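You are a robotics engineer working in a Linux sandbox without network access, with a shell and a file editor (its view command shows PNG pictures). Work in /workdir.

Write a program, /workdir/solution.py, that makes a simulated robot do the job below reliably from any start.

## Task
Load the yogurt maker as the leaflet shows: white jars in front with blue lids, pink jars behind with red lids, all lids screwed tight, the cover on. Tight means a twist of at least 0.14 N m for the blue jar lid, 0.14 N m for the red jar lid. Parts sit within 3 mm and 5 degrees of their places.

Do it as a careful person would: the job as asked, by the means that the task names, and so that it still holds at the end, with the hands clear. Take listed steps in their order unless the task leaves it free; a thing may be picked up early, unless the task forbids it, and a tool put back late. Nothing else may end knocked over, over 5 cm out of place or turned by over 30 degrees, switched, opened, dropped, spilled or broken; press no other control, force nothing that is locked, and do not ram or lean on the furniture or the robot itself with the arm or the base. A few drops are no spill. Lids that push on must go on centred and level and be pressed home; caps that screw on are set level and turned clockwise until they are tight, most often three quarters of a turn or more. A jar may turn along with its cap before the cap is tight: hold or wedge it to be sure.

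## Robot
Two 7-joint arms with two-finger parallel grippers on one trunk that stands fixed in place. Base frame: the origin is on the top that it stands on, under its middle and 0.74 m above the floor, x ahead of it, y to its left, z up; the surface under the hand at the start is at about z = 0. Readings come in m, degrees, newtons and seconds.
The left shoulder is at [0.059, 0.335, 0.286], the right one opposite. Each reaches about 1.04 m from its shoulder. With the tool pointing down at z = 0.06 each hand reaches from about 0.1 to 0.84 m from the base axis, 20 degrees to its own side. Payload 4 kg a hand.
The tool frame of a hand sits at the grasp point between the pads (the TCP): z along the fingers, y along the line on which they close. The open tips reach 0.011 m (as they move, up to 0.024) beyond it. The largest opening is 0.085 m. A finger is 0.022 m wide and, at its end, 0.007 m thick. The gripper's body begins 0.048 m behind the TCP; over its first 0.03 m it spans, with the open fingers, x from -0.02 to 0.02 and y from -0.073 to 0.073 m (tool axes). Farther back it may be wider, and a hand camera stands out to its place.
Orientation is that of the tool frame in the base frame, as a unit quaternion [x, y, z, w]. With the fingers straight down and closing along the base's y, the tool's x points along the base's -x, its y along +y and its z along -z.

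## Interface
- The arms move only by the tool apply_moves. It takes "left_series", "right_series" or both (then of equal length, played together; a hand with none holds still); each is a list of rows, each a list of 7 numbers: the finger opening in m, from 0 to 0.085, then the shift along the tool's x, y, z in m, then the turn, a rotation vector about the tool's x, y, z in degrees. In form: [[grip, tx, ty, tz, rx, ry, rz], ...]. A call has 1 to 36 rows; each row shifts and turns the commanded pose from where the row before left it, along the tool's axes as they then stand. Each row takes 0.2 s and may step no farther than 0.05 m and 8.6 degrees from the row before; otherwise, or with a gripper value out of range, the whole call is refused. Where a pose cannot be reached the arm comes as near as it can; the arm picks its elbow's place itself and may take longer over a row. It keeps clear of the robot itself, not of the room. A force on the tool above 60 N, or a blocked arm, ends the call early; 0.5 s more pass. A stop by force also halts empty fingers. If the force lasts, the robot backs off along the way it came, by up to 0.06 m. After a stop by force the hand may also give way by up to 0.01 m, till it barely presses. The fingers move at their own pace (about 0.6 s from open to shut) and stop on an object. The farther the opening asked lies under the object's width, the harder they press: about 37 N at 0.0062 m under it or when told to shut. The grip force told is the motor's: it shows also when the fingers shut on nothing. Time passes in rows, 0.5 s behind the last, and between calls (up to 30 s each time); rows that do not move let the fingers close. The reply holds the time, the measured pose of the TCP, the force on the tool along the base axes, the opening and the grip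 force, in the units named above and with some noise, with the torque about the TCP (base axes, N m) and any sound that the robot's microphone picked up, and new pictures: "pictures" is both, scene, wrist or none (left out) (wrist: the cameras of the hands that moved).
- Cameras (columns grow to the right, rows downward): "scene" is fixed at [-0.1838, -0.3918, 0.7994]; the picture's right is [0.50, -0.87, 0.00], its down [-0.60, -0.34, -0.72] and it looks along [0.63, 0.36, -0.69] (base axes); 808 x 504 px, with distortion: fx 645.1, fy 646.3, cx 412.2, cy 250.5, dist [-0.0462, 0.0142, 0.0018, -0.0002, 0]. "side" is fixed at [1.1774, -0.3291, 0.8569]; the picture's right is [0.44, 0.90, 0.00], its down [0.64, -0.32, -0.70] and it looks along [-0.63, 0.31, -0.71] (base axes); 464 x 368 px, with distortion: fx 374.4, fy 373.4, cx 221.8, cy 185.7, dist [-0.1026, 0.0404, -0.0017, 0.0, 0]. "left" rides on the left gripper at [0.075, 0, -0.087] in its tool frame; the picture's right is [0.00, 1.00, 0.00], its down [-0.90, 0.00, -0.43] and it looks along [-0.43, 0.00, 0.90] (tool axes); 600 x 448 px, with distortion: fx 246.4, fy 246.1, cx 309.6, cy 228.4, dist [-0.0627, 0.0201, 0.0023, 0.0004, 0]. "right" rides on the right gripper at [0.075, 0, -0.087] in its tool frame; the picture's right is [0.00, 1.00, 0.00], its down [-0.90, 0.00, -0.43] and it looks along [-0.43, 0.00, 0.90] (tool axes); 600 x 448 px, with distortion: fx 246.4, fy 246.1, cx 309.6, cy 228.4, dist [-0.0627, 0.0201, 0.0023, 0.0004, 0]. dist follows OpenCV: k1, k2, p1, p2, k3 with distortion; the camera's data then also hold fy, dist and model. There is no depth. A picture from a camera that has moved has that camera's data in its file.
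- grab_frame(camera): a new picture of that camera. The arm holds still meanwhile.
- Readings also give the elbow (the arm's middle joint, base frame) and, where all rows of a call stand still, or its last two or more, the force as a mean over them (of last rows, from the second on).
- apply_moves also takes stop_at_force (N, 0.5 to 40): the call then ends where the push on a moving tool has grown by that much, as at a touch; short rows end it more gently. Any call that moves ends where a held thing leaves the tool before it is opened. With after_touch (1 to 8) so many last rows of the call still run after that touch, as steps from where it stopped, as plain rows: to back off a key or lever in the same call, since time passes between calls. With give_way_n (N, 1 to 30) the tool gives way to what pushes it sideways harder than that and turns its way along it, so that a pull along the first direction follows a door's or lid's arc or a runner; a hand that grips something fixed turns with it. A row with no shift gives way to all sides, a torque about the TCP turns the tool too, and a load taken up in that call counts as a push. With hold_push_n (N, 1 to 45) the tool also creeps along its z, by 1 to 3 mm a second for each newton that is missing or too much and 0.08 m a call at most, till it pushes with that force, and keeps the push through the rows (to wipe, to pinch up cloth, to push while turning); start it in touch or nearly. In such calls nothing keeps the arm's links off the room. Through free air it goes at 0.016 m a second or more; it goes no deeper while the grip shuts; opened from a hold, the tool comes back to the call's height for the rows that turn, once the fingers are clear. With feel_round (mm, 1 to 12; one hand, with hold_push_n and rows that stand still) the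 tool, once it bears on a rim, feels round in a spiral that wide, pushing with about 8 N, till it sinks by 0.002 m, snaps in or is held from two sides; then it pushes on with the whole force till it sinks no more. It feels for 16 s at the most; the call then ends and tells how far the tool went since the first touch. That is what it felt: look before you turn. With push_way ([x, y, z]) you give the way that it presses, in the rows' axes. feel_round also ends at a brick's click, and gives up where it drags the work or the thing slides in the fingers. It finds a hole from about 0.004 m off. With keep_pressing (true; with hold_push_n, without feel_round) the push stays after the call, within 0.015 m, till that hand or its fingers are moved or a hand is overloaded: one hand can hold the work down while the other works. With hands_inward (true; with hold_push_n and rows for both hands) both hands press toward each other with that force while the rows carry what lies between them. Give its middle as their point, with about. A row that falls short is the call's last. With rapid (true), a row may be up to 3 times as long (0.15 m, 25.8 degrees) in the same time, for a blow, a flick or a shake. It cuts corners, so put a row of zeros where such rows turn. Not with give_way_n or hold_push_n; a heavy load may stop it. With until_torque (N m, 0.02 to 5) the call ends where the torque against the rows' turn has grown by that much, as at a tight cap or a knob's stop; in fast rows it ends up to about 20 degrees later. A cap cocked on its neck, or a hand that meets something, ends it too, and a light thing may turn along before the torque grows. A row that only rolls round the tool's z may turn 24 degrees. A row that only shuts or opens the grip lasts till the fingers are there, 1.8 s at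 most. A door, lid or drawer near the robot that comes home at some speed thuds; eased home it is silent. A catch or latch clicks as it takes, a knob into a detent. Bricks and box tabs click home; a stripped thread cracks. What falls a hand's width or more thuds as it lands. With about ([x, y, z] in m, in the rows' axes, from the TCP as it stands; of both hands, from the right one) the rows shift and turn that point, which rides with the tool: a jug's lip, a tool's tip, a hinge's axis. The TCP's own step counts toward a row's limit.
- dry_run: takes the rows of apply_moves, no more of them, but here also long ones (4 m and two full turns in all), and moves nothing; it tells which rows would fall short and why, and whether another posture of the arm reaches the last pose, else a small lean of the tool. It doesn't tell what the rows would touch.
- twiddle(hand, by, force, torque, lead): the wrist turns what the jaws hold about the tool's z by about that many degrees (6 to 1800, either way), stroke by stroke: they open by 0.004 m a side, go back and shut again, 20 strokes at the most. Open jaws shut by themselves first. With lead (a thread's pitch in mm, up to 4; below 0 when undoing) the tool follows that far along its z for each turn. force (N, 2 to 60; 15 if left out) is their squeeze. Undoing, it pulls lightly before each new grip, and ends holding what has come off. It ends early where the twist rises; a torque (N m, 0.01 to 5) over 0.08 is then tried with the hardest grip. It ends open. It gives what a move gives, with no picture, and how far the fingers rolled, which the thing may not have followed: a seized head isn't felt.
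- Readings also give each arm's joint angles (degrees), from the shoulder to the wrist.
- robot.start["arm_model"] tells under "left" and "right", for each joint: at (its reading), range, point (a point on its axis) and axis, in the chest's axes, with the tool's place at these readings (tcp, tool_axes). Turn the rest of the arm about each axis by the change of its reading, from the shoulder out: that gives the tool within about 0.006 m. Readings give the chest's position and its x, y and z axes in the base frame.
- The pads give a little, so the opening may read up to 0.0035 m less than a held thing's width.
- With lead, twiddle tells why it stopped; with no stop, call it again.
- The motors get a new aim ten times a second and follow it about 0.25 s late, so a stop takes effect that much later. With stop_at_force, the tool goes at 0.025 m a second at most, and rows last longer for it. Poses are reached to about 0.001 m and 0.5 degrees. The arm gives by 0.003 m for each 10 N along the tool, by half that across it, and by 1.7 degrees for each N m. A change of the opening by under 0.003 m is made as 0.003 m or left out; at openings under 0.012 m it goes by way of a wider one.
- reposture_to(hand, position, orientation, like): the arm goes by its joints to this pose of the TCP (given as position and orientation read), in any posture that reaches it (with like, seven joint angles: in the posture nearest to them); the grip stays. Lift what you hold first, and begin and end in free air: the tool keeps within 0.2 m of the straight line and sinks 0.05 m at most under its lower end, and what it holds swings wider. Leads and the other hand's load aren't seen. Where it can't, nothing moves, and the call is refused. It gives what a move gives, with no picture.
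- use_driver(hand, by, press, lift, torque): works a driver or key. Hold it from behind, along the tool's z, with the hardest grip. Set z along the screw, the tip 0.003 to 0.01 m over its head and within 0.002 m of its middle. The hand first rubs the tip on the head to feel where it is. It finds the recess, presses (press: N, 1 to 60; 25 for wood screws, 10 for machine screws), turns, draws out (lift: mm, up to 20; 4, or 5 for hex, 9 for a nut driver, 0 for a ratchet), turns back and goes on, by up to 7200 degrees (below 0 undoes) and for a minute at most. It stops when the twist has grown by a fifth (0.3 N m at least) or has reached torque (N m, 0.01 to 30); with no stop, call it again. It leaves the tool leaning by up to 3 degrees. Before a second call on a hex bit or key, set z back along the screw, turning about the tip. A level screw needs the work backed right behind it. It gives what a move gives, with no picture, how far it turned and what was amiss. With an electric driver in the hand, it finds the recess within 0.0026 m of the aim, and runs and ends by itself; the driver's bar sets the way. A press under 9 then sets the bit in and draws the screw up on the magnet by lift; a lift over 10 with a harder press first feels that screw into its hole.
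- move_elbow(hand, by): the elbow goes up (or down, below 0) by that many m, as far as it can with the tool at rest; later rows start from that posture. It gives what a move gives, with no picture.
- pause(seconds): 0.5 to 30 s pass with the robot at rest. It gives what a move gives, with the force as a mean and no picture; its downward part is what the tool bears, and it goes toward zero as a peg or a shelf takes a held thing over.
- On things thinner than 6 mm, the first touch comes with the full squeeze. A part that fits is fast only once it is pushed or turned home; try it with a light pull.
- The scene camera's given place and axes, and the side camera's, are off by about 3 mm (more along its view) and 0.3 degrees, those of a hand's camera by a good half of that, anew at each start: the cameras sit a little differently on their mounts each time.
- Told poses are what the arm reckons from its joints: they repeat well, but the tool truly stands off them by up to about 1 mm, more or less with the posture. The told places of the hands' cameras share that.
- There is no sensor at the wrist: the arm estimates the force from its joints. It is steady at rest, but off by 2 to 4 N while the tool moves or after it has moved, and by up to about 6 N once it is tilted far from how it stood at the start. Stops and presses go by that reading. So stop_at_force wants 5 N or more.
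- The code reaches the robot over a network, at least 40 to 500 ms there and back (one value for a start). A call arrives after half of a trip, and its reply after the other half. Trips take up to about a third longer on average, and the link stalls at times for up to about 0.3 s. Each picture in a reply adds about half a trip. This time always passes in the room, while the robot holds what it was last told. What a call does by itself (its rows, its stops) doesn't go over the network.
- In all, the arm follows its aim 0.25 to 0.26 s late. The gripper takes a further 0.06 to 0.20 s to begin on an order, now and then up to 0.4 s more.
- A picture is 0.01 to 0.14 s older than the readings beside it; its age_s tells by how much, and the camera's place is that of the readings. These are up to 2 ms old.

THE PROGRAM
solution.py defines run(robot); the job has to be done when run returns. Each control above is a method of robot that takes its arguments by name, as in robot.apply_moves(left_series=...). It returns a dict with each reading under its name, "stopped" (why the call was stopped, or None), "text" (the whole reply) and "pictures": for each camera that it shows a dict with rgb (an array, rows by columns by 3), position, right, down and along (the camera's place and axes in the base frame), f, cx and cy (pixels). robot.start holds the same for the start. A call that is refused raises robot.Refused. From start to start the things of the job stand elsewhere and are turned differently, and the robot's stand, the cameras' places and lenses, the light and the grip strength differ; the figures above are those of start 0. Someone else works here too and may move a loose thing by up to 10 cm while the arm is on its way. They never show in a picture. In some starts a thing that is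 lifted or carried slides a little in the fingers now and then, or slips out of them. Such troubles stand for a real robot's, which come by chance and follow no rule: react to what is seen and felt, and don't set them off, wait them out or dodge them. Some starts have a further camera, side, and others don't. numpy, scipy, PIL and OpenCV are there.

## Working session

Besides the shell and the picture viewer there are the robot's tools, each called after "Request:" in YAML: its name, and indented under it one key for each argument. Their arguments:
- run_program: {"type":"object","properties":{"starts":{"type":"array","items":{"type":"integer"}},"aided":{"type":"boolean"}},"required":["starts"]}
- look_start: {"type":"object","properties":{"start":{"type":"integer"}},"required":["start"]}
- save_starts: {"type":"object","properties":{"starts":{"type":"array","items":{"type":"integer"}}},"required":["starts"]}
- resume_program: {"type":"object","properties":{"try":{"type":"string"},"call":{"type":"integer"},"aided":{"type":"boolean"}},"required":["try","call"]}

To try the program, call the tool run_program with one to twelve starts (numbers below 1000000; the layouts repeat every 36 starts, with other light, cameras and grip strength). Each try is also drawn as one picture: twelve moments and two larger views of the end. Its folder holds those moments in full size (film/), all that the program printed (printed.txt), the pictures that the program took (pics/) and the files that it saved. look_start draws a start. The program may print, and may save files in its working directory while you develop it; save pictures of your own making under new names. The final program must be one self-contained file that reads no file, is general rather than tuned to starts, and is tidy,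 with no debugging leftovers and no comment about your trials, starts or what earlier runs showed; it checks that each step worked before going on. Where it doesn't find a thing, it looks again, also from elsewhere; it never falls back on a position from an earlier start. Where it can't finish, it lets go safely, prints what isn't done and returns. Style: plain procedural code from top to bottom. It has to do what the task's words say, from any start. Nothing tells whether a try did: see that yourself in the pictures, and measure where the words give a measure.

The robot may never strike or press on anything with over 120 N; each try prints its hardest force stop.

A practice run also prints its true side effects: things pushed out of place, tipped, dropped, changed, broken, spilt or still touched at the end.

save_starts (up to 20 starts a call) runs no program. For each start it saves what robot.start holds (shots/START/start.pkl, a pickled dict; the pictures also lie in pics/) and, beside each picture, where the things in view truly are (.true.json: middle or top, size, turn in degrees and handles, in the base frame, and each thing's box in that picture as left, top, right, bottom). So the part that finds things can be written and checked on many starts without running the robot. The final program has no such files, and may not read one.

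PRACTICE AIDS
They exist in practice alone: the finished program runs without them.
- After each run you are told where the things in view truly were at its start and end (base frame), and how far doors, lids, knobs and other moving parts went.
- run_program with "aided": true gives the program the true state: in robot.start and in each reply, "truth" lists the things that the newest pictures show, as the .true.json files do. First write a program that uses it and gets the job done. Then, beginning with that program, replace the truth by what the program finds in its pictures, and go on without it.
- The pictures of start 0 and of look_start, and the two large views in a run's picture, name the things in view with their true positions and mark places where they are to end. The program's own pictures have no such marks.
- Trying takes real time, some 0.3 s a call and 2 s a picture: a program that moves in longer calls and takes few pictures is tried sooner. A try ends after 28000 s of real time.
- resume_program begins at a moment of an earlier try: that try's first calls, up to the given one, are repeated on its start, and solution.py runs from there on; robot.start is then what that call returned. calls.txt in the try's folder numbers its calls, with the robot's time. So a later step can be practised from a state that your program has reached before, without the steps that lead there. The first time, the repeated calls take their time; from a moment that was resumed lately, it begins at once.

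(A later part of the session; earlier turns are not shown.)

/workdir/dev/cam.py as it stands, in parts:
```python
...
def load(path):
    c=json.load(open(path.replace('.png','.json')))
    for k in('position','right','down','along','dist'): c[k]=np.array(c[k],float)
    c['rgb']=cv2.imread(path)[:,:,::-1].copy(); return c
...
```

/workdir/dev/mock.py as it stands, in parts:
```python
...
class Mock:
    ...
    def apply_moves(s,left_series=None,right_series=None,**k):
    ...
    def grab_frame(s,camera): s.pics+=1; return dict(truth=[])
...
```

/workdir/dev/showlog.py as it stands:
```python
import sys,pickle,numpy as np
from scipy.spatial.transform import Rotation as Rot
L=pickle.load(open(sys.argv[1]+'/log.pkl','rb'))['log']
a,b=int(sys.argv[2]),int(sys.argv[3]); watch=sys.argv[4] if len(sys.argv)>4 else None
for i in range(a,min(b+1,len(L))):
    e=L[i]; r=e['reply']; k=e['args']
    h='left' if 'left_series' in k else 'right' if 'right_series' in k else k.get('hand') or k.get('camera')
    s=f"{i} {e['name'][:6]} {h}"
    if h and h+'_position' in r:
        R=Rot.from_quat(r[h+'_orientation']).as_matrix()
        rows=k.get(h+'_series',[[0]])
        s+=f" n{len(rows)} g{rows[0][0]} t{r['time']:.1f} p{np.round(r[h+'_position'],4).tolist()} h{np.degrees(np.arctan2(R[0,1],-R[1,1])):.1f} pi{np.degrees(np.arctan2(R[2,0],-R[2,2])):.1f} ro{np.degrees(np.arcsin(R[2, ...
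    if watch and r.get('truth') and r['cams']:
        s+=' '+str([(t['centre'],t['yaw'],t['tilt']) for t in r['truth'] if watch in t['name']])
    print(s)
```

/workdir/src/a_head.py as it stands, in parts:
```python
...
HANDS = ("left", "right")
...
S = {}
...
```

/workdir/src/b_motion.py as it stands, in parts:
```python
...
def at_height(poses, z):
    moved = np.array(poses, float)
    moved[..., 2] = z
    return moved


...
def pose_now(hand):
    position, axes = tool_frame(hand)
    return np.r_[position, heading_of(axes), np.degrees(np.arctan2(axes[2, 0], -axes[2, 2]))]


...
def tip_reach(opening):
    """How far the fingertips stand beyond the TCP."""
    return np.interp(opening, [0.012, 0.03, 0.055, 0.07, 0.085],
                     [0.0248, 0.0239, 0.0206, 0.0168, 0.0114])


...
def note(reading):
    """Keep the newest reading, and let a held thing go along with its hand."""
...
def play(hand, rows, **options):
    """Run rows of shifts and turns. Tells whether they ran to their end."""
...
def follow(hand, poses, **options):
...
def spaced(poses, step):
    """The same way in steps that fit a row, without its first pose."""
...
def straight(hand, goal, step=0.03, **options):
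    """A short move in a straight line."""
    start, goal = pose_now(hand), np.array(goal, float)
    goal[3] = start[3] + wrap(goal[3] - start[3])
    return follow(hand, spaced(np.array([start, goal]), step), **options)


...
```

```bash
cd /workdir; cat dev/threads.py; python3 dev/threads.py runs/015_start2 runs/015_start29 runs/015_start35 | cut -c1-200 | head -70
```

```text
import sys,pickle,numpy as np
for run in sys.argv[1:]:
    L=pickle.load(open(run+'/log.pkl','rb'))['log']
    hist={}
    for i,e in enumerate(L):
        r=e['reply']
        if not r['cams'] or not r.get('truth'): continue
        T=r['truth']; base=[t for t in T if 'base' in t['name']]
        for l in T:
            if 'lid' in l['name'] and 0.07<l['foot_top_z'][0]<0.08:
                j=[t for t in T if t['name'].endswith('jar') and np.hypot(*(np.array(t['centre'])-l['centre'])[:2])<.006]
                if not j or not base: continue
                a=np.radians(base[0]['yaw']); d=np.array(l['centre'][:2])-base[0]['centre'][:2]
                key=(round((d[0]*np.cos(a)+d[1]*np.sin(a))/.076),int(np.sign(-d[0]*np.sin(a)+d[1]*np.cos(a))))
                hist.setdefault(key,[]).append((i,(j[0]['yaw']-l['yaw'])%360,l['foot_top_z'][0]))
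    for k,h in hist.items():
        out=[]
        for i,a,z in h:
            d=(a-h[0][1]+20)%360-20
            if z<.0732 and d<200: d+=360
            if not out or out[-1]!=(d,z): out.append((d,z))
        print(run[5:],k,out)
015_start2 (1, 1) [(0.0, 0.077), (300.0, 0.074), (451.0, 0.072), (450.0, 0.072)]
015_start2 (0, 1) [(0.0, 0.077), (299.0, 0.074), (450.0, 0.072)]
015_start2 (-1, 1) [(0.0, 0.077), (299.0, 0.074), (451.0, 0.072)]
015_start2 (1, -1) [(0.0, 0.077), (300.0, 0.074), (451.0, 0.072)]
015_start2 (0, -1) [(0.0, 0.077), (299.0, 0.074), (449.0, 0.072), (450.0, 0.072)]
015_start2 (-1, -1) [(0.0, 0.077), (298.0, 0.074), (450.0, 0.072)]
015_start29 (1, 1) [(0.0, 0.077), (298.0, 0.074), (449.0, 0.072), (450.0, 0.072)]
015_start29 (0, 1) [(0.0, 0.077), (299.0, 0.074), (449.0, 0.072)]
015_start29 (-1, 1) [(0.0, 0.077), (299.0, 0.074), (449.0, 0.072), (450.0, 0.072)]
015_start29 (1, -1) [(0.0, 0.077), (297.0, 0.074), (450.0, 0.072), (451.0, 0.072)]
015_start29 (0, -1) [(0.0, 0.077), (299.0, 0.074), (450.0, 0.072)]
015_start29 (-1, -1) [(0.0, 0.077), (298.0, 0.074), (449.0, 0.072), (450.0, 0.072)]
015_start35 (-1, 1) [(0.0, 0.077), (299.0, 0.074), (449.0, 0.072), (450.0, 0.072)]
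015_start35 (0, 1) [(0.0, 0.077), (300.0, 0.074), (450.0, 0.072), (449.0, 0.072)]
015_start35 (1, 1) [(0.0, 0.077), (299.0, 0.074), (449.0, 0.072), (450.0, 0.072)]
015_start35 (-1, -1) [(0.0, 0.077), (298.0, 0.074), (449.0, 0.072), (450.0, 0.072)]
015_start35 (0, -1) [(0.0, 0.077), (299.0, 0.074), (450.0, 0.072)]
015_start35 (1, -1) [(0.0, 0.077), (299.0, 0.074), (450.0, 0.072)]
```

```bash
cd /workdir; cat > dev/twist.py <<'EOF'
import sys,pickle,numpy as np
for run in sys.argv[1:]:
    L=pickle.load(open(run+'/log.pkl','rb'))['log']
    last=None; cur=None; out=[]
    for i,e in enumerate(L):
        r=e['reply'];k=e['args']
        if 'hold_push_n' in k:
            h='left' if 'left_series' in k else 'right'
            cur=(h,np.array(r[h+'_position']),sum(x[6] for x in k[h+'_series']),r[h+'_torque'][2],r[h+'_wrist_force'][2],r[h+'_grip_width'],bool(r['stopped']))
        if r['cams'] and r.get('truth'):
            T=r['truth']
            if cur and last:
                def near(T,n): return min([t for t in T if n(t['name'])],key=lambda t:np.hypot(*(np.array(t['centre'])-cur[1])[:2]))
                l0,l1=[near(x,lambda s:'lid' in s) for x in(last,T)]; j0,j1=[near(x,lambda s:s.endswith('jar')) for x in(last,T)]
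                print(run[9:],i,cur[0][0],'cmd %.0f'%cur[2],'lid %.0f jar %.0f'%((l0['yaw']-l1['yaw']+10)%360-10,(j0['yaw']-j1['yaw']+10)%360-10),'z',l1['foot_top_z'][0],'T',cur[3],'F',cur[4],'w',cur[5],'STOP'*cur[6])
                cur=None
            last=T
EOF
python3 dev/twist.py runs/015_start2 runs/015_start29 runs/015_start35
```

```text
start2 110 r cmd 300 lid 300 jar 0 z 0.074 T -0.02 F 29.5 w 0.04 
start2 117 r cmd 210 lid 181 jar 30 z 0.072 T 0.05 F 28.3 w 0.0403 
start2 125 r cmd 90 lid 79 jar 79 z 0.072 T 0.24 F 29.0 w 0.0432 
start2 150 r cmd 300 lid 300 jar 1 z 0.074 T -0.1 F 32.2 w 0.0418 
start2 158 r cmd 210 lid 203 jar 52 z 0.072 T 0.04 F 24.6 w 0.0418 
start2 186 l cmd 300 lid 300 jar 1 z 0.074 T -0.04 F 28.6 w 0.0418 
start2 192 l cmd 210 lid 184 jar 32 z 0.072 T 0.11 F 31.4 w 0.0432 
start2 275 r cmd 300 lid 300 jar 0 z 0.074 T -0.01 F 29.5 w 0.0392 
start2 283 r cmd 210 lid 146 jar -5 z 0.072 T 0.35 F 30.7 w 0.0389 
start2 307 r cmd 300 lid 299 jar 0 z 0.074 T 0.0 F 31.0 w 0.0324 
start2 315 r cmd 210 lid 202 jar 52 z 0.072 T -0.18 F 27.7 w 0.0432 
start2 323 r cmd 90 lid 85 jar 84 z 0.072 T 0.31 F 28.2 w 0.0396 
start2 348 l cmd 300 lid 299 jar 1 z 0.074 T -0.21 F 29.0 w 0.0446 
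start2 354 l cmd 210 lid 174 jar 22 z 0.072 T -0.13 F 24.9 w 0.0382 
start2 360 l cmd 90 lid 79 jar 79 z 0.072 T 0.03 F 26.1 w 0.0403 
start2 366 l cmd 90 lid 77 jar 77 z 0.072 T 0.26 F 30.7 w 0.04 
start29 106 r cmd 300 lid 299 jar 1 z 0.074 T 0.04 F 26.0 w 0.0365 
start29 112 r cmd 210 lid 208 jar 57 z 0.072 T -0.03 F 30.0 w 0.0384 
start29 120 r cmd 90 lid 84 jar 84 z 0.072 T 0.18 F 30.3 w 0.0419 
start29 143 r cmd 300 lid 300 jar 1 z 0.074 T -0.05 F 29.0 w 0.0384 
start29 150 r cmd 210 lid 208 jar 58 z 0.072 T 0.16 F 29.5 w 0.0429 
start29 176 l cmd 300 lid 301 jar 2 z 0.074 T 0.13 F 28.8 w 0.0392 
start29 184 l cmd 210 lid 148 jar -2 z 0.072 T 0.32 F 27.2 w 0.0448 
start29 264 l cmd 300 lid 299 jar 2 z 0.074 T -0.06 F 30.3 w 0.0328 
start29 270 l cmd 210 lid 170 jar 17 z 0.072 T 0.12 F 27.3 w 0.0461 
start29 295 l cmd 300 lid 299 jar 0 z 0.074 T 0.08 F 30.8 w 0.0355 
start29 303 l cmd 210 lid 194 jar 43 z 0.072 T 0.17 F 21.9 w 0.0488 
start29 309 l cmd 90 lid 73 jar 73 z 0.072 T 0.18 F 22.3 w 0.0456 
start29 335 r cmd 300 lid 299 jar 1 z 0.074 T -0.02 F 28.8 w 0.0416 
start29 342 r cmd 210 lid 207 jar 56 z 0.072 T 0.26 F 30.9 w 0.044 
start35 106 l cmd 300 lid 300 jar 1 z 0.074 T -0.05 F 30.0 w 0.036 
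start35 112 l cmd 210 lid 154 jar 4 z 0.072 T 0.04 F 32.0 w 0.0344 
start35 120 l cmd 90 lid 52 jar 52 z 0.072 T 0.02 F 26.5 w 0.0356 
start35 143 r cmd 300 lid 301 jar 1 z 0.074 T 0.11 F 29.9 w 0.0344 
start35 151 r cmd 210 lid 162 jar 12 z 0.072 T 0.24 F 28.1 w 0.0376 
start35 174 r cmd 300 lid 300 jar 1 z 0.074 T 0.13 F 28.5 w 0.034 
start35 181 r cmd 210 lid 190 jar 40 z 0.072 T 0.33 F 29.5 w 0.0344 
start35 254 l cmd 300 lid 300 jar 2 z 0.074 T -0.12 F 27.6 w 0.034 
start35 261 l cmd 210 lid 144 jar -7 z 0.072 T -0.13 F 3.8 w 0.0324 STOP
start35 269 l cmd 90 lid 81 jar 80 z 0.072 T 0.19 F 30.2 w 0.034 
start35 294 l cmd 300 lid 299 jar 0 z 0.074 T -0.12 F 29.4 w 0.034 
start35 302 l cmd 210 lid 182 jar 31 z 0.072 T 0.08 F 29.8 w 0.034 
start35 327 r cmd 300 lid 300 jar 1 z 0.074 T 0.22 F 28.3 w 0.0344 
start35 334 r cmd 210 lid 162 jar 11 z 0.072 T 0.19 F 29.1 w 0.0335 
start35 340 r cmd 90 lid 74 jar 74 z 0.072 T 0.08 F 2.8 w 0.0324 STOP
```

```bash
cd /workdir; python3 dev/showlog.py runs/015_start29 100 121 | cut -c1-170; sed -n 100,122p runs/015_start29/calls.txt | tr '\n' ';'; for r in 007 008 009 010; do echo == $r; tail -n 14 runs/${r}_start0/printed.txt | cut -c1-220; done
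```

```text
100 apply_ right n1 g0.036 t189.8 p[0.3803, -0.299, 0.1233] h156.6 pi0.4 ro-0.3 F[-1.1, 0.0, -0.2] T[0.17, -0.17, -0.01] w0.0365  
101 apply_ right n1 g0.036 t190.7 p[0.3814, -0.2972, 0.1221] h156.7 pi-0.4 ro-0.0 F[-0.4, 1.4, -0.3] T[-0.08, -0.23, -0.08] w0.0365  
102 apply_ right n1 g0.036 t191.6 p[0.382, -0.2974, 0.1232] h156.6 pi0.2 ro0.2 F[-1.4, 1.4, -0.8] T[-0.1, -0.31, -0.08] w0.0365  
103 apply_ right n6 g0.036 t193.1 p[0.3818, -0.298, 0.1141] h156.7 pi0.1 ro0.1 F[-2.0, 1.5, 0.7] T[-0.15, -0.25, -0.01] w0.0365 {'stop_at_force': 6} stopped in row 4 (rig
104 apply_ right n29 g0.036 t203.0 p[0.3826, -0.2975, 0.1096] h-143.2 pi-0.1 ro0.1 F[-6.1, -0.8, 26.0] T[0.25, 0.1, 0.04] w0.0365 {'hold_push_n': 30, 'until_torque': 0.6}
105 apply_ right n2 g0.036 t204.2 p[0.3819, -0.2981, 0.1213] h-143.2 pi0.4 ro-0.0 F[-0.7, 0.6, 0.7] T[0.04, -0.27, -0.12] w0.0365  stopped in row 2 (right hand): the held
106 grab_f right
107 apply_ right n15 g0.036 t209.5 p[0.3824, -0.2984, 0.1209] h156.7 pi0.2 ro-0.2 F[-2.0, -0.2, -1.1] T[0.05, -0.36, -0.01] w0.0365  
108 apply_ right n1 g0.036 t210.3 p[0.3816, -0.2976, 0.1226] h156.6 pi0.2 ro-0.3 F[-1.9, 0.2, -1.9] T[0.08, -0.32, -0.01] w0.0365  
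109 apply_ right n5 g0.036 t212.0 p[0.3814, -0.2978, 0.1105] h156.6 pi0.0 ro0.1 F[-0.6, -0.3, 0.5] T[0.15, -0.18, -0.07] w0.0365 {'stop_at_force': 6} stopped in row 5 (ri
110 apply_ right n22 g0.036 t221.4 p[0.3834, -0.2977, 0.1076] h-53.2 pi0.6 ro-0.4 F[-3.8, -2.4, 30.0] T[0.14, -0.05, -0.03] w0.0384 {'hold_push_n': 30, 'until_torque': 0.
111 apply_ right n2 g0.036 t222.4 p[0.3812, -0.2976, 0.1206] h-53.4 pi0.3 ro-0.0 F[0.1, 0.7, -0.5] T[0.06, -0.06, -0.11] w0.0365  stopped in row 2 (right hand): the held 
112 grab_f right
113 apply_ right n11 g0.036 t226.2 p[0.3815, -0.298, 0.1209] h156.8 pi-0.0 ro-0.2 F[-0.7, -0.1, -0.4] T[0.08, -0.26, 0.01] w0.0365  
114 apply_ right n1 g0.036 t227.1 p[0.3813, -0.2965, 0.1224] h156.7 pi-0.3 ro0.2 F[0.2, 0.3, 0.3] T[-0.01, -0.06, -0.05] w0.0365  
115 apply_ right n1 g0.036 t227.9 p[0.3817, -0.2982, 0.1224] h156.2 pi0.3 ro-0.1 F[0.5, 1.2, 0.0] T[-0.22, -0.13, 0.01] w0.0365  
116 apply_ right n1 g0.036 t228.8 p[0.3818, -0.2983, 0.1226] h156.7 pi0.1 ro-0.0 F[-0.5, 0.7, -0.5] T[-0.1, -0.3, 0.0] w0.0365  
117 apply_ right n6 g0.036 t230.7 p[0.3817, -0.2976, 0.1089] h156.7 pi-0.2 ro-0.1 F[-0.9, -0.1, 1.0] T[0.19, -0.23, 0.0] w0.0365 {'stop_at_force': 6} stopped in row 6 (ri
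118 apply_ right n12 g0.036 t236.3 p[0.382, -0.2963, 0.1066] h67.2 pi-0.2 ro0.4 F[-4.4, -2.7, 30.3] T[0.15, 0.15, 0.18] w0.0419 {'hold_push_n': 30, 'until_torque': 0.6} 
119 apply_ right n2 g0.036 t237.4 p[0.3813, -0.2962, 0.1093] h66.9 pi0.0 ro0.0 F[-1.6, 1.7, 0.6] T[-0.11, -0.25, -0.11] w0.0368  stopped in row 2 (right hand): the held t
120 grab_f right
121 apply_ right n4 g0.036 t239.3 p[0.3819, -0.2961, 0.1102] h6.3 pi0.2 ro0.4 F[-0.7, 1.2, 0.5] T[-0.14, -0.3, 0.02] w0.0368  
100 189.8 s apply_moves;101 190.7 s apply_moves;102 191.6 s apply_moves;103 193.1 s apply_moves;104 203.0 s apply_moves;105 204.2 s apply_moves;106 204.4 s grab_frame;107 209.5 s apply_moves;108 210.3 s apply_moves;109 212.0 s apply_moves;110 221.4 s apply_moves;111 222.4 s apply_moves;112 222.5 s grab_frame;113 226.2 s apply_moves;114 227.1 s apply_moves;115 227.9 s apply_moves;116 228.8 s apply_moves;117 230.7 s apply_moves;118 236.3 s apply_moves;119 237.4 s apply_moves;120 237.5 s grab_frame;121 239.3 s apply_moves;122 243.2 s reposture_to;== 007
     pink yogurt jar [0.399, 0.093, 0.051] -13.0 0 [0.018, 0.084]
     red jar lid [0.399, 0.093, 0.081] 30.0 0 [0.074, 0.088]
turn t 95.1 p [0.4003 0.0928 0.1029] z [-0.007  0.007] yaw 21.0 F [0.5, -0.6, 8.6] T [0.15, 0.16, 0.02] g 0.0547 31.7 q7 -176.4 stop  []
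     pink yogurt jar [0.399, 0.093, 0.051] -14.0 0 [0.018, 0.084]
     red jar lid [0.399, 0.093, 0.081] 21.0 0 [0.073, 0.088]
turn t 97.1 p [0.3996 0.0928 0.1028] z [-0.003  0.008] yaw 11.9 F [0.0, -1.3, 7.1] T [0.2, 0.25, 0.04] g 0.0547 32.0 q7 -176.0 stop  []
     pink yogurt jar [0.399, 0.093, 0.051] -15.0 0 [0.018, 0.084]
     red jar lid [0.399, 0.093, 0.081] 12.0 0 [0.073, 0.088]
turn t 98.5 p [0.401  0.0925 0.1026] z [0.002 0.004] yaw 4.9 F [2.5, 0.3, 6.8] T [0.23, -0.05, 0.02] g 0.0547 31.5 q7 -176.4 stop  ['right hand out of reach, approached as far as the arm can: row 3 (row 3: joint 7 at its
     pink yogurt jar [0.4, 0.093, 0.051] -15.0 0 [0.018, 0.084]
     red jar lid [0.4, 0.093, 0.081] 5.0 0 [0.073, 0.088]
turn t 99.4 p [0.4    0.0926 0.1022] z [-0.     0.008] yaw 5.3 F [0.8, -1.5, 7.4] T [0.23, 0.04, 0.05] g 0.0547 31.5 q7 -175.2 stop  ['right hand out of reach, approached as far as the arm can: row 1 (row 1: joint 7 at i
     pink yogurt jar [0.399, 0.093, 0.051] -15.0 0 [0.018, 0.084]
     red jar lid [0.399, 0.093, 0.08] 5.0 0 [0.073, 0.088]
== 008
     pink yogurt jar [0.398, 0.093, 0.051] -13.0 0 [0.018, 0.084]
     red jar lid [0.398, 0.093, 0.08] -60.0 0 [0.073, 0.087]
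turn t 106.7 p [0.4011 0.0922 0.0965] z [0.004 0.001] yaw 165.1 F [0.6, -1.1, 7.3] T [-0.06, -0.24, 0.07] g 0.0547 33.3 q7 -78.3 stop  []
     pink yogurt jar [0.398, 0.093, 0.051] -13.0 0 [0.018, 0.084]
     red jar lid [0.398, 0.093, 0.08] -75.0 0 [0.072, 0.087]
turn t 108.6 p [0.401  0.0922 0.0964] z [0.002 0.001] yaw 150.0 F [1.0, -0.9, 8.1] T [-0.01, -0.17, 0.13] g 0.0547 32.7 q7 -90.5 stop  []
     pink yogurt jar [0.399, 0.093, 0.051] -18.0 0 [0.018, 0.084]
     red jar lid [0.399, 0.093, 0.079] -90.0 0 [0.072, 0.086]
turn t 110.6 p [0.4009 0.0922 0.0964] z [-0.001  0.003] yaw 135.3 F [0.5, -3.4, 8.6] T [0.12, -0.01, 0.16] g 0.0547 33.0 q7 -102.4 stop  []
     pink yogurt jar [0.399, 0.093, 0.051] -30.0 0 [0.018, 0.084]
     red jar lid [0.399, 0.093, 0.079] -105.0 0 [0.072, 0.086]
turn t 112.5 p [0.4011 0.0921 0.0964] z [0.    0.004] yaw 120.1 F [1.8, -2.1, 6.5] T [0.05, 0.02, 0.12] g 0.0547 32.4 q7 -114.7 stop  []
     pink yogurt jar [0.399, 0.094, 0.051] -43.0 0 [0.018, 0.084]
     red jar lid [0.399, 0.094, 0.079] -120.0 0 [0.072, 0.086]
== 009
     pink yogurt jar [0.4, 0.094, 0.051] -167.0 0 [0.018, 0.084]
     red jar lid [0.4, 0.094, 0.079] 109.0 0 [0.072, 0.086]
turn 35 t 152.8 p [0.4042 0.0951 0.0678] z [0.009 0.008] yaw -156.1 F [-2.0, -0.6, 33.3] T [-0.88, -0.24, 0.44] g 0.054 31.2 q7 -51.3 stop  []
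     pink yogurt jar [0.4, 0.094, 0.051] -179.0 0 [0.018, 0.084]
     red jar lid [0.4, 0.094, 0.079] 97.0 0 [0.072, 0.087]
turn 35 t 155.4 p [0.4051 0.0947 0.0676] z [0.012 0.001] yaw -167.8 F [3.6, -3.4, 35.3] T [-1.32, 0.21, -0.04] g 0.054 30.4 q7 -61.0 stop  []
     pink yogurt jar [0.4, 0.094, 0.051] 170.0 0 [0.018, 0.084]
     red jar lid [0.4, 0.094, 0.079] 86.0 0 [0.072, 0.086]
turn 40 t 157.9 p [0.4057 0.0941 0.0678] z [0.006 0.   ] yaw -179.9 F [1.7, -12.6, 41.3] T [0.68, 0.11, 0.03] g 0.054 30.6 q7 -70.3 stop  []
     pink yogurt jar [0.4, 0.094, 0.051] 159.0 0 [0.018, 0.084]
     red jar lid [0.4, 0.094, 0.079] 76.0 0 [0.072, 0.087]
turn 40 t 160.4 p [0.4057 0.0932 0.0678] z [ 0.01  -0.001] yaw 168.0 F [2.5, -7.5, 41.8] T [-1.5, 0.31, 0.03] g 0.054 30.6 q7 -80.3 stop  []
     pink yogurt jar [0.4, 0.094, 0.051] 148.0 0 [0.018, 0.084]
     red jar lid [0.4, 0.094, 0.079] 64.0 0 [0.072, 0.087]
== 010
     pink yogurt jar [0.399, 0.094, 0.051] -111.0 0 [0.018, 0.084]
     red jar lid [0.399, 0.094, 0.079] 160.0 0 [0.072, 0.086]
turn 40 t 189.2 p [0.4027 0.0965 0.1095] z [0.011 0.006] yaw -123.5 F [-0.8, -5.0, 38.0] T [-0.29, 0.0, 0.47] g 0.0348 8.3 q7 -20.3 stop  []
   avg F [-1.  -4.7 37.8] T [-0.276  0.018  0.238] sd [0.006 0.006 0.074] Tz [0.38, 0.35, 0.3, 0.28, 0.26, 0.23, 0.21, 0.2, 0.17, 0.17, 0.16, 0.14]
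     pink yogurt jar [0.399, 0.094, 0.051] -134.0 0 [0.018, 0.084]
     red jar lid [0.399, 0.094, 0.079] 137.0 0 [0.072, 0.086]
turn 45 t 206.1 p [0.4071 0.0973 0.1066] z [0.02  0.009] yaw -151.9 F [3.3, -3.6, 42.9] T [-0.51, -0.05, 0.22] g 0.0384 16.0 q7 -44.2 stop  []
   avg F [ 2.8  3.1 15.3] T [-0.232  0.102  0.052] sd [0.078 0.049 0.052] Tz [0.22, 0.02, 0.05, 0.02, 0.04, 0.02, 0.04, 0.04, 0.05, 0.03, 0.05, 0.05]
     pink yogurt jar [0.399, 0.092, 0.051] -135.0 0 [0.018, 0.084]
     red jar lid [0.399, 0.092, 0.079] 136.0 0 [0.072, 0.086]
up t 221.0 p [0.4007 0.0934 0.0994] z [0.002 0.009] yaw -152.2 F [-1.3, -3.6, 11.4] T [-0.02, 0.08, 0.01] g 0.0441 6.3 q7 -44.2 stop stopped in row 3 (right hand): the held thing left the tool; the commanded pose is now 
   avg F [-1.9 -2.9 13.4] T [-0.058 -0.023 -0.079] sd [0.019 0.012 0.008] Tz [-0.08, -0.07, -0.08, -0.08, -0.08, -0.1, -0.07, -0.08, -0.08, -0.08, -0.07, -0.08]
     pink yogurt jar [0.399, 0.093, 0.051] -135.0 0 [0.018, 0.084]
     red jar lid [0.399, 0.093, 0.079] 136.0 0 [0.072, 0.086]
```

```bash
cd /workdir; cat > src/probe1.py <<'EOF'


def run(robot):
    import pickle
    S.clear()
    hand = "right"
    S.update(robot=robot, reading=robot.start, things=[], held=None, working=None, leaflet=None,
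             opening={hand: 0.036 for hand in HANDS})
    note(robot.apply_moves(right_series=[[0.036, 0, 0, -0.01, 0, 0, 0]] * 2))
    for opening, push in ((0.036, 30), (0.036, 22), (0.028, 30), (0.028, 38), (0.042, 26), (0.036, 0)):
        S["opening"][hand] = opening
        top = np.array([0.3815, -0.2975, 0.072 + 0.014 + tip_reach(opening) + 0.012, 6.0, 0])
        now = pose_now(hand)
        follow(hand, spaced(np.array([now, top + [0, 0, 0, 130, 0]]), 0.02))
        straight(hand, top + [0, 0, 0, 130, 0])
        options = {}
        if push:
            straight(hand, top + [0, 0, -0.02, 130, 0], 0.004, stop_at_force=6)
            options = dict(hold_push_n=push, keep_pressing=True)
            play(hand, np.zeros((4, 6)), **options)
        out = []
        for i in range(15):
            play(hand, [[0, 0, 0, 0, 0, 8]] * 2, **options)
            r = S["reading"]
            out.append([r[hand + "_torque"][2], r[hand + "_wrist_force"][2], r[hand + "_grip_width"] * 1000, r[hand + "_position"][2] * 1000, np.hypot(*r[hand + "_wrist_force"][:2]), bool(r["stopped"])])
        out = np.array(out)
        print(opening, push, "Tz", out[:, 0].tolist(), "mean %.3f" % out[:, 0].mean(), "F %.1f w %.1f..%.1f z %.1f side %.1f stops %d" % (out[:, 1].mean(), out[0, 2], out[-1, 2], out[-1, 3], out[:, 4].mean(), out[:, 5].sum()), "t", r["time"])
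        for i in range(2):
            straight(hand, at_height(pose_now(hand), top[2]), 0.02)
        T = robot.grab_frame(camera=hand)["truth"]
        print("   ", [(t["name"][:5], t["centre"], t["yaw"]) for t in T if np.hypot(t["centre"][0] - .3815, t["centre"][1] + .2975) < 0.01 or "base" in t["name"]])
        r = note(robot.move_elbow(hand=hand, by=0.3))
EOF
cat src/a_head.py src/b_motion.py src/probe1.py > solution.py
```

```text
(no output)
```

Request:
resume_program:
  try: "015_start29"
  call: 121
  aided: true

```text
start 29: the program ran to its end; ended at 449 s after 137 calls; force stops 0; side effects: none; picture: runs/017_start29/film.png
truly, at the start (base frame, m): yogurt maker base middle [0.345, -0.221, 0.027], turned -91.0 degrees; white yogurt jar middle [0.201, -0.01, 0.033], turned -59.0 degrees; white yogurt jar middle [0.466, 0.074, 0.033], turned -99.0 degrees; white yogurt jar middle [0.139, 0.148, 0.033], turned -98.0 degrees; pink yogurt jar middle [0.346, -0.028, 0.033], turned -96.0 degrees; pink yogurt jar middle [0.284, 0.081, 0.033], turned -58.0 degrees; pink yogurt jar middle [0.455, 0.199, 0.033], turned -120.0 degrees; clear cover middle [0.382, -0.522, 0.039], turned -99.0 degrees; blue jar lid middle [0.186, -0.099, 0.007], turned -96.0 degrees; blue jar lid middle [0.204, -0.258, 0.007], turned -97.0 degrees; blue jar lid middle [0.138, -0.43, 0.007], turned -76.0 degrees; red jar lid middle [0.203, -0.184, 0.007], turned -91.0 degrees; red jar lid middle [0.198, -0.349, 0.007], turned -99.0 degrees; red jar lid middle [0.135, -0.528, 0.007], turned -101.0 degrees; yogurt maker leaflet middle [0.614, -0.106, 0.133], turned -90.0 degrees
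truly, at the end (base frame, m): yogurt maker base middle [0.345, -0.221, 0.027], turned -91.0 degrees; white yogurt jar middle [0.201, -0.01, 0.033], turned -59.0 degrees; white yogurt jar middle [0.466, 0.074, 0.033], turned -99.0 degrees; white yogurt jar middle [0.139, 0.148, 0.033], turned -98.0 degrees; pink yogurt jar middle [0.384, -0.222, 0.051], turned -106.0 degrees; pink yogurt jar middle [0.383, -0.297, 0.051], turned 119.0 degrees; pink yogurt jar middle [0.385, -0.146, 0.051], turned -166.0 degrees; clear cover middle [0.382, -0.522, 0.039], turned -99.0 degrees; blue jar lid middle [0.186, -0.099, 0.007], turned -96.0 degrees; blue jar lid middle [0.204, -0.258, 0.007], turned -97.0 degrees; blue jar lid middle [0.138, -0.43, 0.007], turned -76.0 degrees; red jar lid middle [0.383, -0.297, 0.079], turned 7.0 degrees; red jar lid middle [0.198, -0.349, 0.007], turned -99.0 degrees; red jar lid middle [0.135, -0.528, 0.007], turned -101.0 degrees; yogurt maker leaflet middle [0.614, -0.106, 0.133], turned -90.0 degrees
0.036 30 Tz [0.17, 0.11, 0.33, 0.07, 0.17, 0.21, 0.08, 0.24, 0.1, 0.21, 0.2, 0.21, 0.09, 0.21, 0.2] mean 0.173 F 28.4 w 44.5..42.9 z 106.2 side 4.7 stops 0 t 274.6
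    [('yogur', [0.345, -0.221, 0.027], -91.0), ('pink ', [0.383, -0.297, 0.051], -163.0), ('red j', [0.383, -0.297, 0.079], 85.0)]
0.036 22 Tz [0.1, 0.13, 0.14, 0.12, 0.19, 0.16, 0.16, 0.15, 0.21, 0.13, 0.15, 0.1, 0.1, 0.11, 0.09] mean 0.136 F 21.6 w 38.1..37.6 z 108.0 side 3.6 stops 0 t 304.8
    [('yogur', [0.345, -0.221, 0.027], -91.0), ('pink ', [0.383, -0.298, 0.051], -42.0), ('red j', [0.383, -0.298, 0.079], -155.0)]
0.028 30 Tz [0.08, -0.07, -0.03, 0.22, -0.02, 0.23, 0.1, 0.27, 0.13, 0.15, 0.05, 0.07, 0.13, -0.02, 0.04] mean 0.089 F 25.7 w 32.8..84.0 z 81.8 side 3.6 stops 0 t 342.8
    [('yogur', [0.345, -0.221, 0.027], -91.0), ('pink ', [0.382, -0.297, 0.051], 171.0), ('red j', [0.382, -0.297, 0.079], 58.0)]
0.028 38 Tz [0.11, 0.15, 0.2, 0.11, 0.23, 0.17, 0.21, 0.06, 0.04, 0.09, 0.24, 0.31, 0.24, 0.25, 0.15] mean 0.171 F 30.7 w 31.7..88.0 z 59.6 side 4.6 stops 0 t 377.0
    [('yogur', [0.345, -0.221, 0.027], -91.0), ('pink ', [0.383, -0.297, 0.051], -7.0), ('red j', [0.383, -0.297, 0.079], -120.0)]
0.042 26 Tz [0.09, 0.11, 0.2, 0.05, 0.13, 0.15, 0.14, 0.16, -0.13, -0.09, 0.33, -0.1, 0.09, 0.28, 0.01] mean 0.095 F 25.7 w 38.1..46.4 z 106.1 side 4.2 stops 0 t 418.9
    [('yogur', [0.345, -0.221, 0.027], -91.0), ('pink ', [0.383, -0.297, 0.051], 119.0), ('red j', [0.383, -0.297, 0.079], 7.0)]
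0.036 0 Tz [-0.03, -0.06, 0.03, 0.03, -0.16, -0.04, -0.05, -0.01, -0.04, -0.03, -0.07, -0.03, -0.05, 0.08, 0.1] mean -0.022 F -0.3 w 36.5..36.5 z 121.2 side 1.5 stops 0 t 446.1
    [('yogur', [0.345, -0.221, 0.027], -91.0), ('pink ', [0.383, -0.297, 0.051], 119.0), ('red j', [0.383, -0.297, 0.079], 7.0)]
```

```bash
cd /workdir; cat > src/probe1.py <<'EOF'


def run(robot):
    S.clear()
    hand = "right"
    S.update(robot=robot, reading=robot.start, things=[], held=None, working=None, leaflet=None,
             opening={hand: 0.036 for hand in HANDS})
    note(robot.apply_moves(right_series=[[0.036, 0, 0, -0.01, 0, 0, 0]] * 2))
    def yaws():
        T = robot.grab_frame(camera=hand)["truth"]
        return [(t["name"][:5], t["centre"][:2], t["yaw"]) for t in T if np.hypot(t["centre"][0] - .3815, t["centre"][1] + .2975) < 0.01 or "base" in t["name"]]
    print(yaws())
    for opening, push, err in ((0.036, 28, 0), (0.041, 28, 0), (0.045, 28, 0), (0.041, 35, 0), (0.041, 28, 0.0015), (0.036, 22, 0.0015)):
        S["opening"][hand] = opening
        top = np.array([0.3825 + err, -0.2975, 0.072 + 0.014 + tip_reach(opening) + 0.006, 6.0, 0])
        now = pose_now(hand)
        follow(hand, spaced(np.array([now, top + [0, 0, 0, 130, 0]]), 0.02))
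        out = []
        for i in range(6):
            start = top + [0, 0, 0, 130 - 40 * i, 0]
            straight(hand, start)
            straight(hand, start + [0, 0, -0.015, 0, 0], 0.004, stop_at_force=6)
            touch = pose_now(hand)[2]
            play(hand, np.vstack([np.zeros((3, 6)), [[0, 0, 0, 0, 0, 8]] * 5]), hold_push_n=push)
            r = S["reading"]
            out.append([r[hand + "_torque"][2], r[hand + "_wrist_force"][2], r[hand + "_grip_width"] * 1000, (touch - r[hand + "_position"][2]) * 1000, np.hypot(*r[hand + "_wrist_force"][:2]), bool(r["stopped"]), touch - tip_reach(opening) - 0.014])
            for i in range(2):
                if straight(hand, at_height(pose_now(hand), top[2]), 0.02): break
        out = np.array(out)
        print(opening, push, err, "Tz", out[:, 0].tolist(), "mean %.3f" % out[:, 0].mean(), "F", out[:, 1], "w", out[:, 2], "sink", np.round(out[:, 3], 1), "side %.1f stops %d" % (out[:, 4].mean(), out[:, 5].sum()), "touch", np.round(out[:, 6] * 1000, 1), "t", r["time"])
        print("   ", yaws())
        r = note(robot.move_elbow(hand=hand, by=0.3))
EOF
cat src/a_head.py src/b_motion.py src/probe1.py > solution.py
```

```text
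(no output)
```

Request:
resume_program:
  try: "015_start29"
  call: 121
  aided: true

```text
start 29: the program ran to its end; ended at 522 s after 181 calls; force stops 0; side effects: yogurt lid is still touched; picture: runs/018_start29/film.png
truly, at the start (base frame, m): yogurt maker base middle [0.345, -0.221, 0.027], turned -91.0 degrees; white yogurt jar middle [0.201, -0.01, 0.033], turned -59.0 degrees; white yogurt jar middle [0.466, 0.074, 0.033], turned -99.0 degrees; white yogurt jar middle [0.139, 0.148, 0.033], turned -98.0 degrees; pink yogurt jar middle [0.346, -0.028, 0.033], turned -96.0 degrees; pink yogurt jar middle [0.284, 0.081, 0.033], turned -58.0 degrees; pink yogurt jar middle [0.455, 0.199, 0.033], turned -120.0 degrees; clear cover middle [0.382, -0.522, 0.039], turned -99.0 degrees; blue jar lid middle [0.186, -0.099, 0.007], turned -96.0 degrees; blue jar lid middle [0.204, -0.258, 0.007], turned -97.0 degrees; blue jar lid middle [0.138, -0.43, 0.007], turned -76.0 degrees; red jar lid middle [0.203, -0.184, 0.007], turned -91.0 degrees; red jar lid middle [0.198, -0.349, 0.007], turned -99.0 degrees; red jar lid middle [0.135, -0.528, 0.007], turned -101.0 degrees; yogurt maker leaflet middle [0.614, -0.106, 0.133], turned -90.0 degrees
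truly, at the end (base frame, m): yogurt maker base middle [0.341, -0.201, 0.027], turned -90.0 degrees; white yogurt jar middle [0.201, -0.01, 0.033], turned -59.0 degrees; white yogurt jar middle [0.466, 0.074, 0.033], turned -99.0 degrees; white yogurt jar middle [0.139, 0.148, 0.033], turned -98.0 degrees; pink yogurt jar middle [0.379, -0.202, 0.051], turned -104.0 degrees; pink yogurt jar middle [0.378, -0.278, 0.051], turned -72.0 degrees; pink yogurt jar middle [0.379, -0.126, 0.051], turned -165.0 degrees; clear cover middle [0.382, -0.522, 0.039], turned -99.0 degrees; blue jar lid middle [0.186, -0.099, 0.007], turned -96.0 degrees; blue jar lid middle [0.204, -0.258, 0.007], turned -97.0 degrees; blue jar lid middle [0.138, -0.43, 0.007], turned -76.0 degrees; red jar lid middle [0.378, -0.278, 0.079], turned 176.0 degrees; red jar lid middle [0.198, -0.349, 0.007], turned -99.0 degrees; red jar lid middle [0.135, -0.528, 0.007], turned -101.0 degrees; yogurt maker leaflet middle [0.614, -0.106, 0.133], turned -90.0 degrees
[('yogur', [0.345, -0.221], -91.0), ('pink ', [0.382, -0.297], 70.0), ('red j', [0.382, -0.297], -43.0)]
0.036 28 0 Tz [-0.11, 0.22, 0.09, -0.29, 0.1, 0.14] mean 0.025 F [27.9 28.  29.9 30.4 28.6 22.4] w [37.6 38.1 34.4 35.5 32.  40.3] sink [1.4 1.1 0.5 0.7 0.1 1.8] side 4.5 stops 0 touch [72.  71.8 71.8 71.8 71.8 71.8] t 283.5
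    [('yogur', [0.345, -0.221], -91.0), ('pink ', [0.382, -0.297], -152.0), ('red j', [0.382, -0.297], 96.0)]
0.041 28 0 Tz [0.08, -0.03, 0.31, 0.04, 0.03, 0.08] mean 0.085 F [34.4 32.1 24.8 26.2 31.2 31.7] w [39.7 38.4 44.8 44.5 37.1 37.6] sink [0.7 0.5 1.5 1.7 0.2 0.4] side 5.8 stops 0 touch [72.1 72.2 71.8 71.9 72.  72.3] t 334.1
    [('yogur', [0.345, -0.221], -91.0), ('pink ', [0.383, -0.297], 51.0), ('red j', [0.383, -0.297], -61.0)]
0.045 28 0 Tz [0.21, 0.03, 0.17, 0.13, 0.07, 0.2] mean 0.135 F [26.8 28.6 13.9 23.  25.6 23.6] w [48.8 41.3 59.5 41.3 40.8 50.4] sink [ 1.7 -0.1  4.9  0.1 -0.2  2. ] side 3.9 stops 0 touch [71.8 71.9 71.8 71.9 71.9 72. ] t 382.9
    [('yogur', [0.345, -0.221], -91.0), ('pink ', [0.381, -0.297], 45.0), ('red j', [0.381, -0.297], -67.0)]
0.041 35 0 Tz [0.06, 0.03, 0.16, 0.2, 0.16, 0.24] mean 0.142 F [29.7 31.7 28.7 29.6 31.6 33.1] w [46.4 46.7 46.7 46.7 48.  45.6] sink [2.2 2.  2.4 2.5 2.2 1.6] side 5.9 stops 0 touch [72.  72.  72.  72.1 72.  71.7] t 433.2
    [('yogur', [0.345, -0.221], -91.0), ('pink ', [0.383, -0.297], 176.0), ('red j', [0.383, -0.297], 64.0)]
0.041 28 0.0015 Tz [-0.07, 0.16, 0.04, 0.1, 0.12, 0.03] mean 0.063 F [27.9 32.3 24.  31.9 34.4 33.7] w [40.8 40.  46.1 41.6 39.2 37.1] sink [0.8 0.5 1.6 0.9 0.6 0.2] side 6.5 stops 0 touch [71.9 71.9 71.9 72.  72.  72. ] t 483.6
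    [('yogur', [0.345, -0.221], -91.0), ('pink ', [0.383, -0.297], -50.0), ('red j', [0.383, -0.297], -163.0)]
0.036 22 0.0015 Tz [-0.04, -0.03, -0.14, 0.01, -0.03, -0.05] mean -0.047 F [ 6.3  4.2 15.3 15.4 18.7 18.6] w [37.1 37.6 42.4 38.4 38.4 38.7] sink [ 8.8 10.5  8.6  7.8  1.8  1.8] side 4.2 stops 0 touch [71.9 74.2 78.1 77.2 71.7 71.6] t 520.0
    [('yogur', [0.341, -0.201], -90.0)]
```

```bash
cd /workdir; grep -n elbow runs/018_start29/calls.txt; tail -n 36 runs/018_start29/calls.txt | tr '\n' ';'; ls runs/018_start29/film
```

```text
153:153 286.1 s move_elbow
182:182 336.7 s move_elbow
212:212 386.1 s move_elbow
244:244 436.6 s move_elbow
273:273 485.6 s move_elbow
302:302 522.0 s move_elbow
267 478.5 s apply_moves;268 479.4 s apply_moves;269 480.8 s apply_moves;270 483.6 s apply_moves;271 484.4 s apply_moves;272 484.6 s grab_frame;273 485.6 s move_elbow;274 487.3 s apply_moves;275 491.9 s apply_moves;276 493.3 s apply_moves;277 495.6 s apply_moves;278 496.5 s apply_moves;279 497.4 s apply_moves;280 499.1 s apply_moves;281 500.5 s apply_moves;282 502.0 s apply_moves;283 502.8 s apply_moves;284 503.7 s apply_moves;285 504.5 s apply_moves;286 506.5 s apply_moves;287 507.9 s apply_moves;288 508.8 s apply_moves;289 509.6 s apply_moves;290 510.5 s apply_moves;291 511.9 s apply_moves;292 512.8 s apply_moves;293 513.6 s apply_moves;294 514.5 s apply_moves;295 516.0 s apply_moves;296 516.8 s apply_moves;297 517.7 s apply_moves;298 518.5 s apply_moves;299 520.0 s apply_moves;300 520.8 s apply_moves;301 521.0 s grab_frame;302 522.0 s move_elbow;00_238s.png
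01_250s.png
02_279s.png
03_294s.png
04_312s.png
05_347s.png
06_365s.png
07_406s.png
08_427s.png
09_450s.png
10_499s.png
11_522s.png
```

View /workdir/runs/018_start29/film.png

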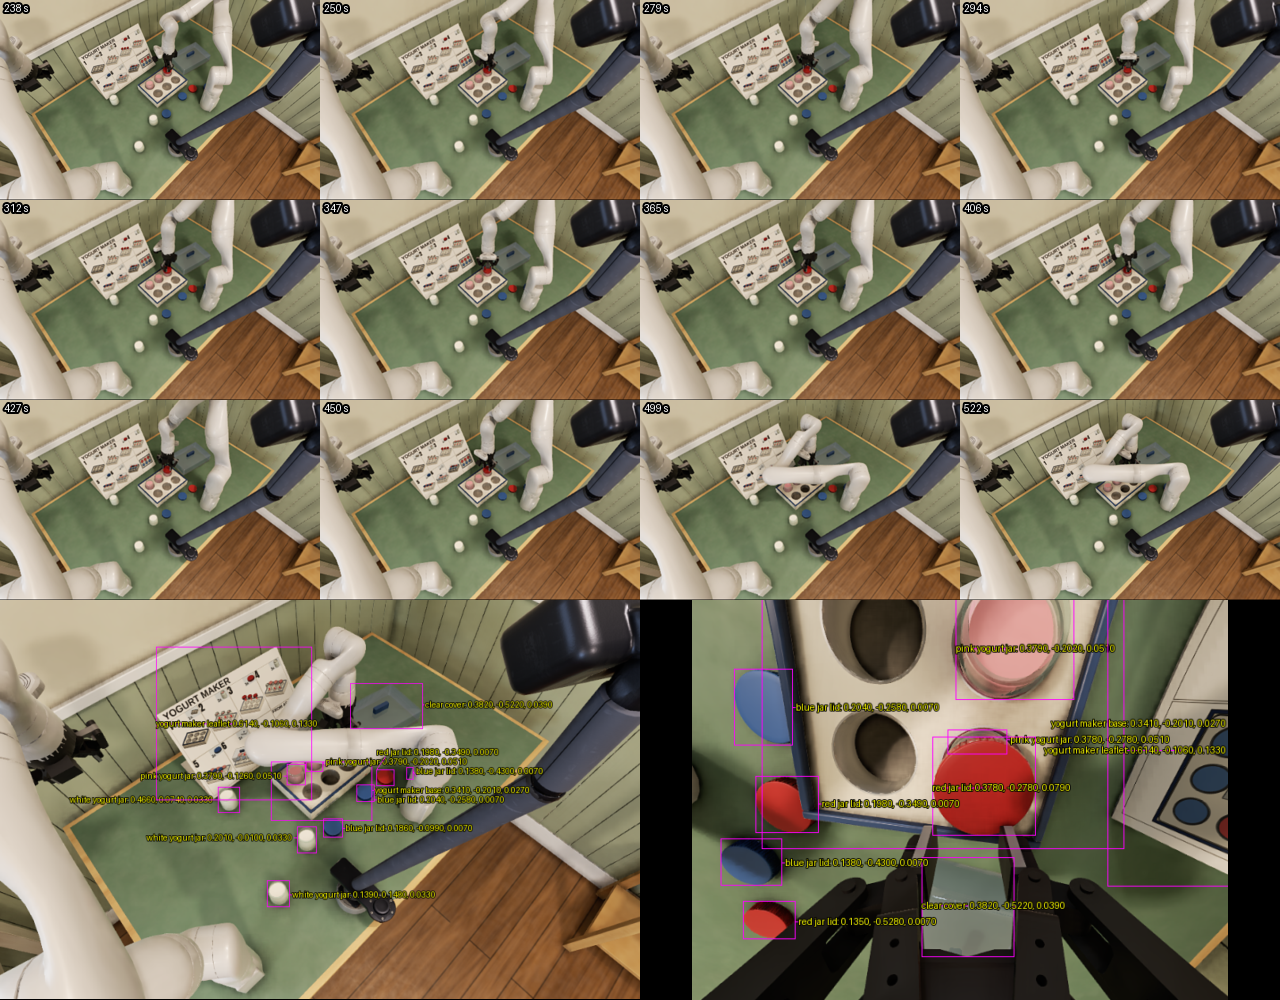

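```bash
cd /workdir; cat > src/probe1.py <<'EOF'


def run(robot):
    S.clear()
    hand = "right"
    r = robot.start
    print(r["stopped"], r["text"][:900])
EOF
cat src/a_head.py src/b_motion.py src/probe1.py > solution.py
```

```text
(no output)
```

Request:
resume_program:
  try: "018_start29"
  call: 274
  aided: true

```text
start 29: the program ran to its end; ended at 487 s after 0 calls; force stops 0; side effects: yogurt lid is still touched; picture: runs/019_start29/film.png
truly, at the start (base frame, m): yogurt maker base middle [0.345, -0.221, 0.027], turned -91.0 degrees; white yogurt jar middle [0.201, -0.01, 0.033], turned -59.0 degrees; white yogurt jar middle [0.466, 0.074, 0.033], turned -99.0 degrees; white yogurt jar middle [0.139, 0.148, 0.033], turned -98.0 degrees; pink yogurt jar middle [0.346, -0.028, 0.033], turned -96.0 degrees; pink yogurt jar middle [0.284, 0.081, 0.033], turned -58.0 degrees; pink yogurt jar middle [0.455, 0.199, 0.033], turned -120.0 degrees; clear cover middle [0.382, -0.522, 0.039], turned -99.0 degrees; blue jar lid middle [0.186, -0.099, 0.007], turned -96.0 degrees; blue jar lid middle [0.204, -0.258, 0.007], turned -97.0 degrees; blue jar lid middle [0.138, -0.43, 0.007], turned -76.0 degrees; red jar lid middle [0.203, -0.184, 0.007], turned -91.0 degrees; red jar lid middle [0.198, -0.349, 0.007], turned -99.0 degrees; red jar lid middle [0.135, -0.528, 0.007], turned -101.0 degrees; yogurt maker leaflet middle [0.614, -0.106, 0.133], turned -90.0 degrees
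truly, at the end (base frame, m): yogurt maker base middle [0.345, -0.221, 0.027], turned -91.0 degrees; white yogurt jar middle [0.201, -0.01, 0.033], turned -59.0 degrees; white yogurt jar middle [0.466, 0.074, 0.033], turned -99.0 degrees; white yogurt jar middle [0.139, 0.148, 0.033], turned -98.0 degrees; pink yogurt jar middle [0.384, -0.222, 0.051], turned -106.0 degrees; pink yogurt jar middle [0.383, -0.298, 0.051], turned -35.0 degrees; pink yogurt jar middle [0.385, -0.146, 0.051], turned -166.0 degrees; clear cover middle [0.382, -0.522, 0.039], turned -99.0 degrees; blue jar lid middle [0.186, -0.099, 0.007], turned -96.0 degrees; blue jar lid middle [0.204, -0.258, 0.007], turned -97.0 degrees; blue jar lid middle [0.138, -0.43, 0.007], turned -76.0 degrees; red jar lid middle [0.383, -0.298, 0.079], turned -147.0 degrees; red jar lid middle [0.198, -0.349, 0.007], turned -99.0 degrees; red jar lid middle [0.135, -0.528, 0.007], turned -101.0 degrees; yogurt maker leaflet middle [0.614, -0.106, 0.133], turned -90.0 degrees
stopped in row 4 (right hand): the held thing left the tool; the commanded pose is now the measured one time: 487.3
left_position: [0.3979, 0.3106, 0.4995]
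left_orientation: [0.976, -0.033, 0.215, 0.008]
left_wrist_force: [0.2, 0.4, 1.0]
left_torque: [0.07, 0.2, 0.13]
left_grip_width: 0.0637
left_grip_force: 0.1
left_joint angles: [35.5, -15.1, 21.1, 88.0, 9.7, 81.5, -9.4]
left_elbow: [-0.024, 0.397, 0.693]
right_position: [0.3848, -0.2973, 0.1087]
right_orientation: [0.758, -0.652, 0.0, 0.0]
right_wrist_force: [0.1, -0.4, 4.2]
right_torque: [0.07, -0.13, -0.11]
right_grip_width: 0.0355
right_grip_force: 0.1
right_joint angles: [20.2, 21.3, 18.8, 125.5, -11.8, 34.9, -74.4]
right_elbow: [0.2071, -0.2819, 0.677]
right joints allow a turn about the tool's z of: [160.0, -340.0]
chest position: [0.0, 0.0001, 0.2858]
chest axes: [[1.0, 0.0, 0.0001], [0.0, 1.0, 0.0], [-0.0001, 0.0, 1.0]]
stopped in row 4 (right hand): the held thing left the tool; the commanded pose is now the measured one
```

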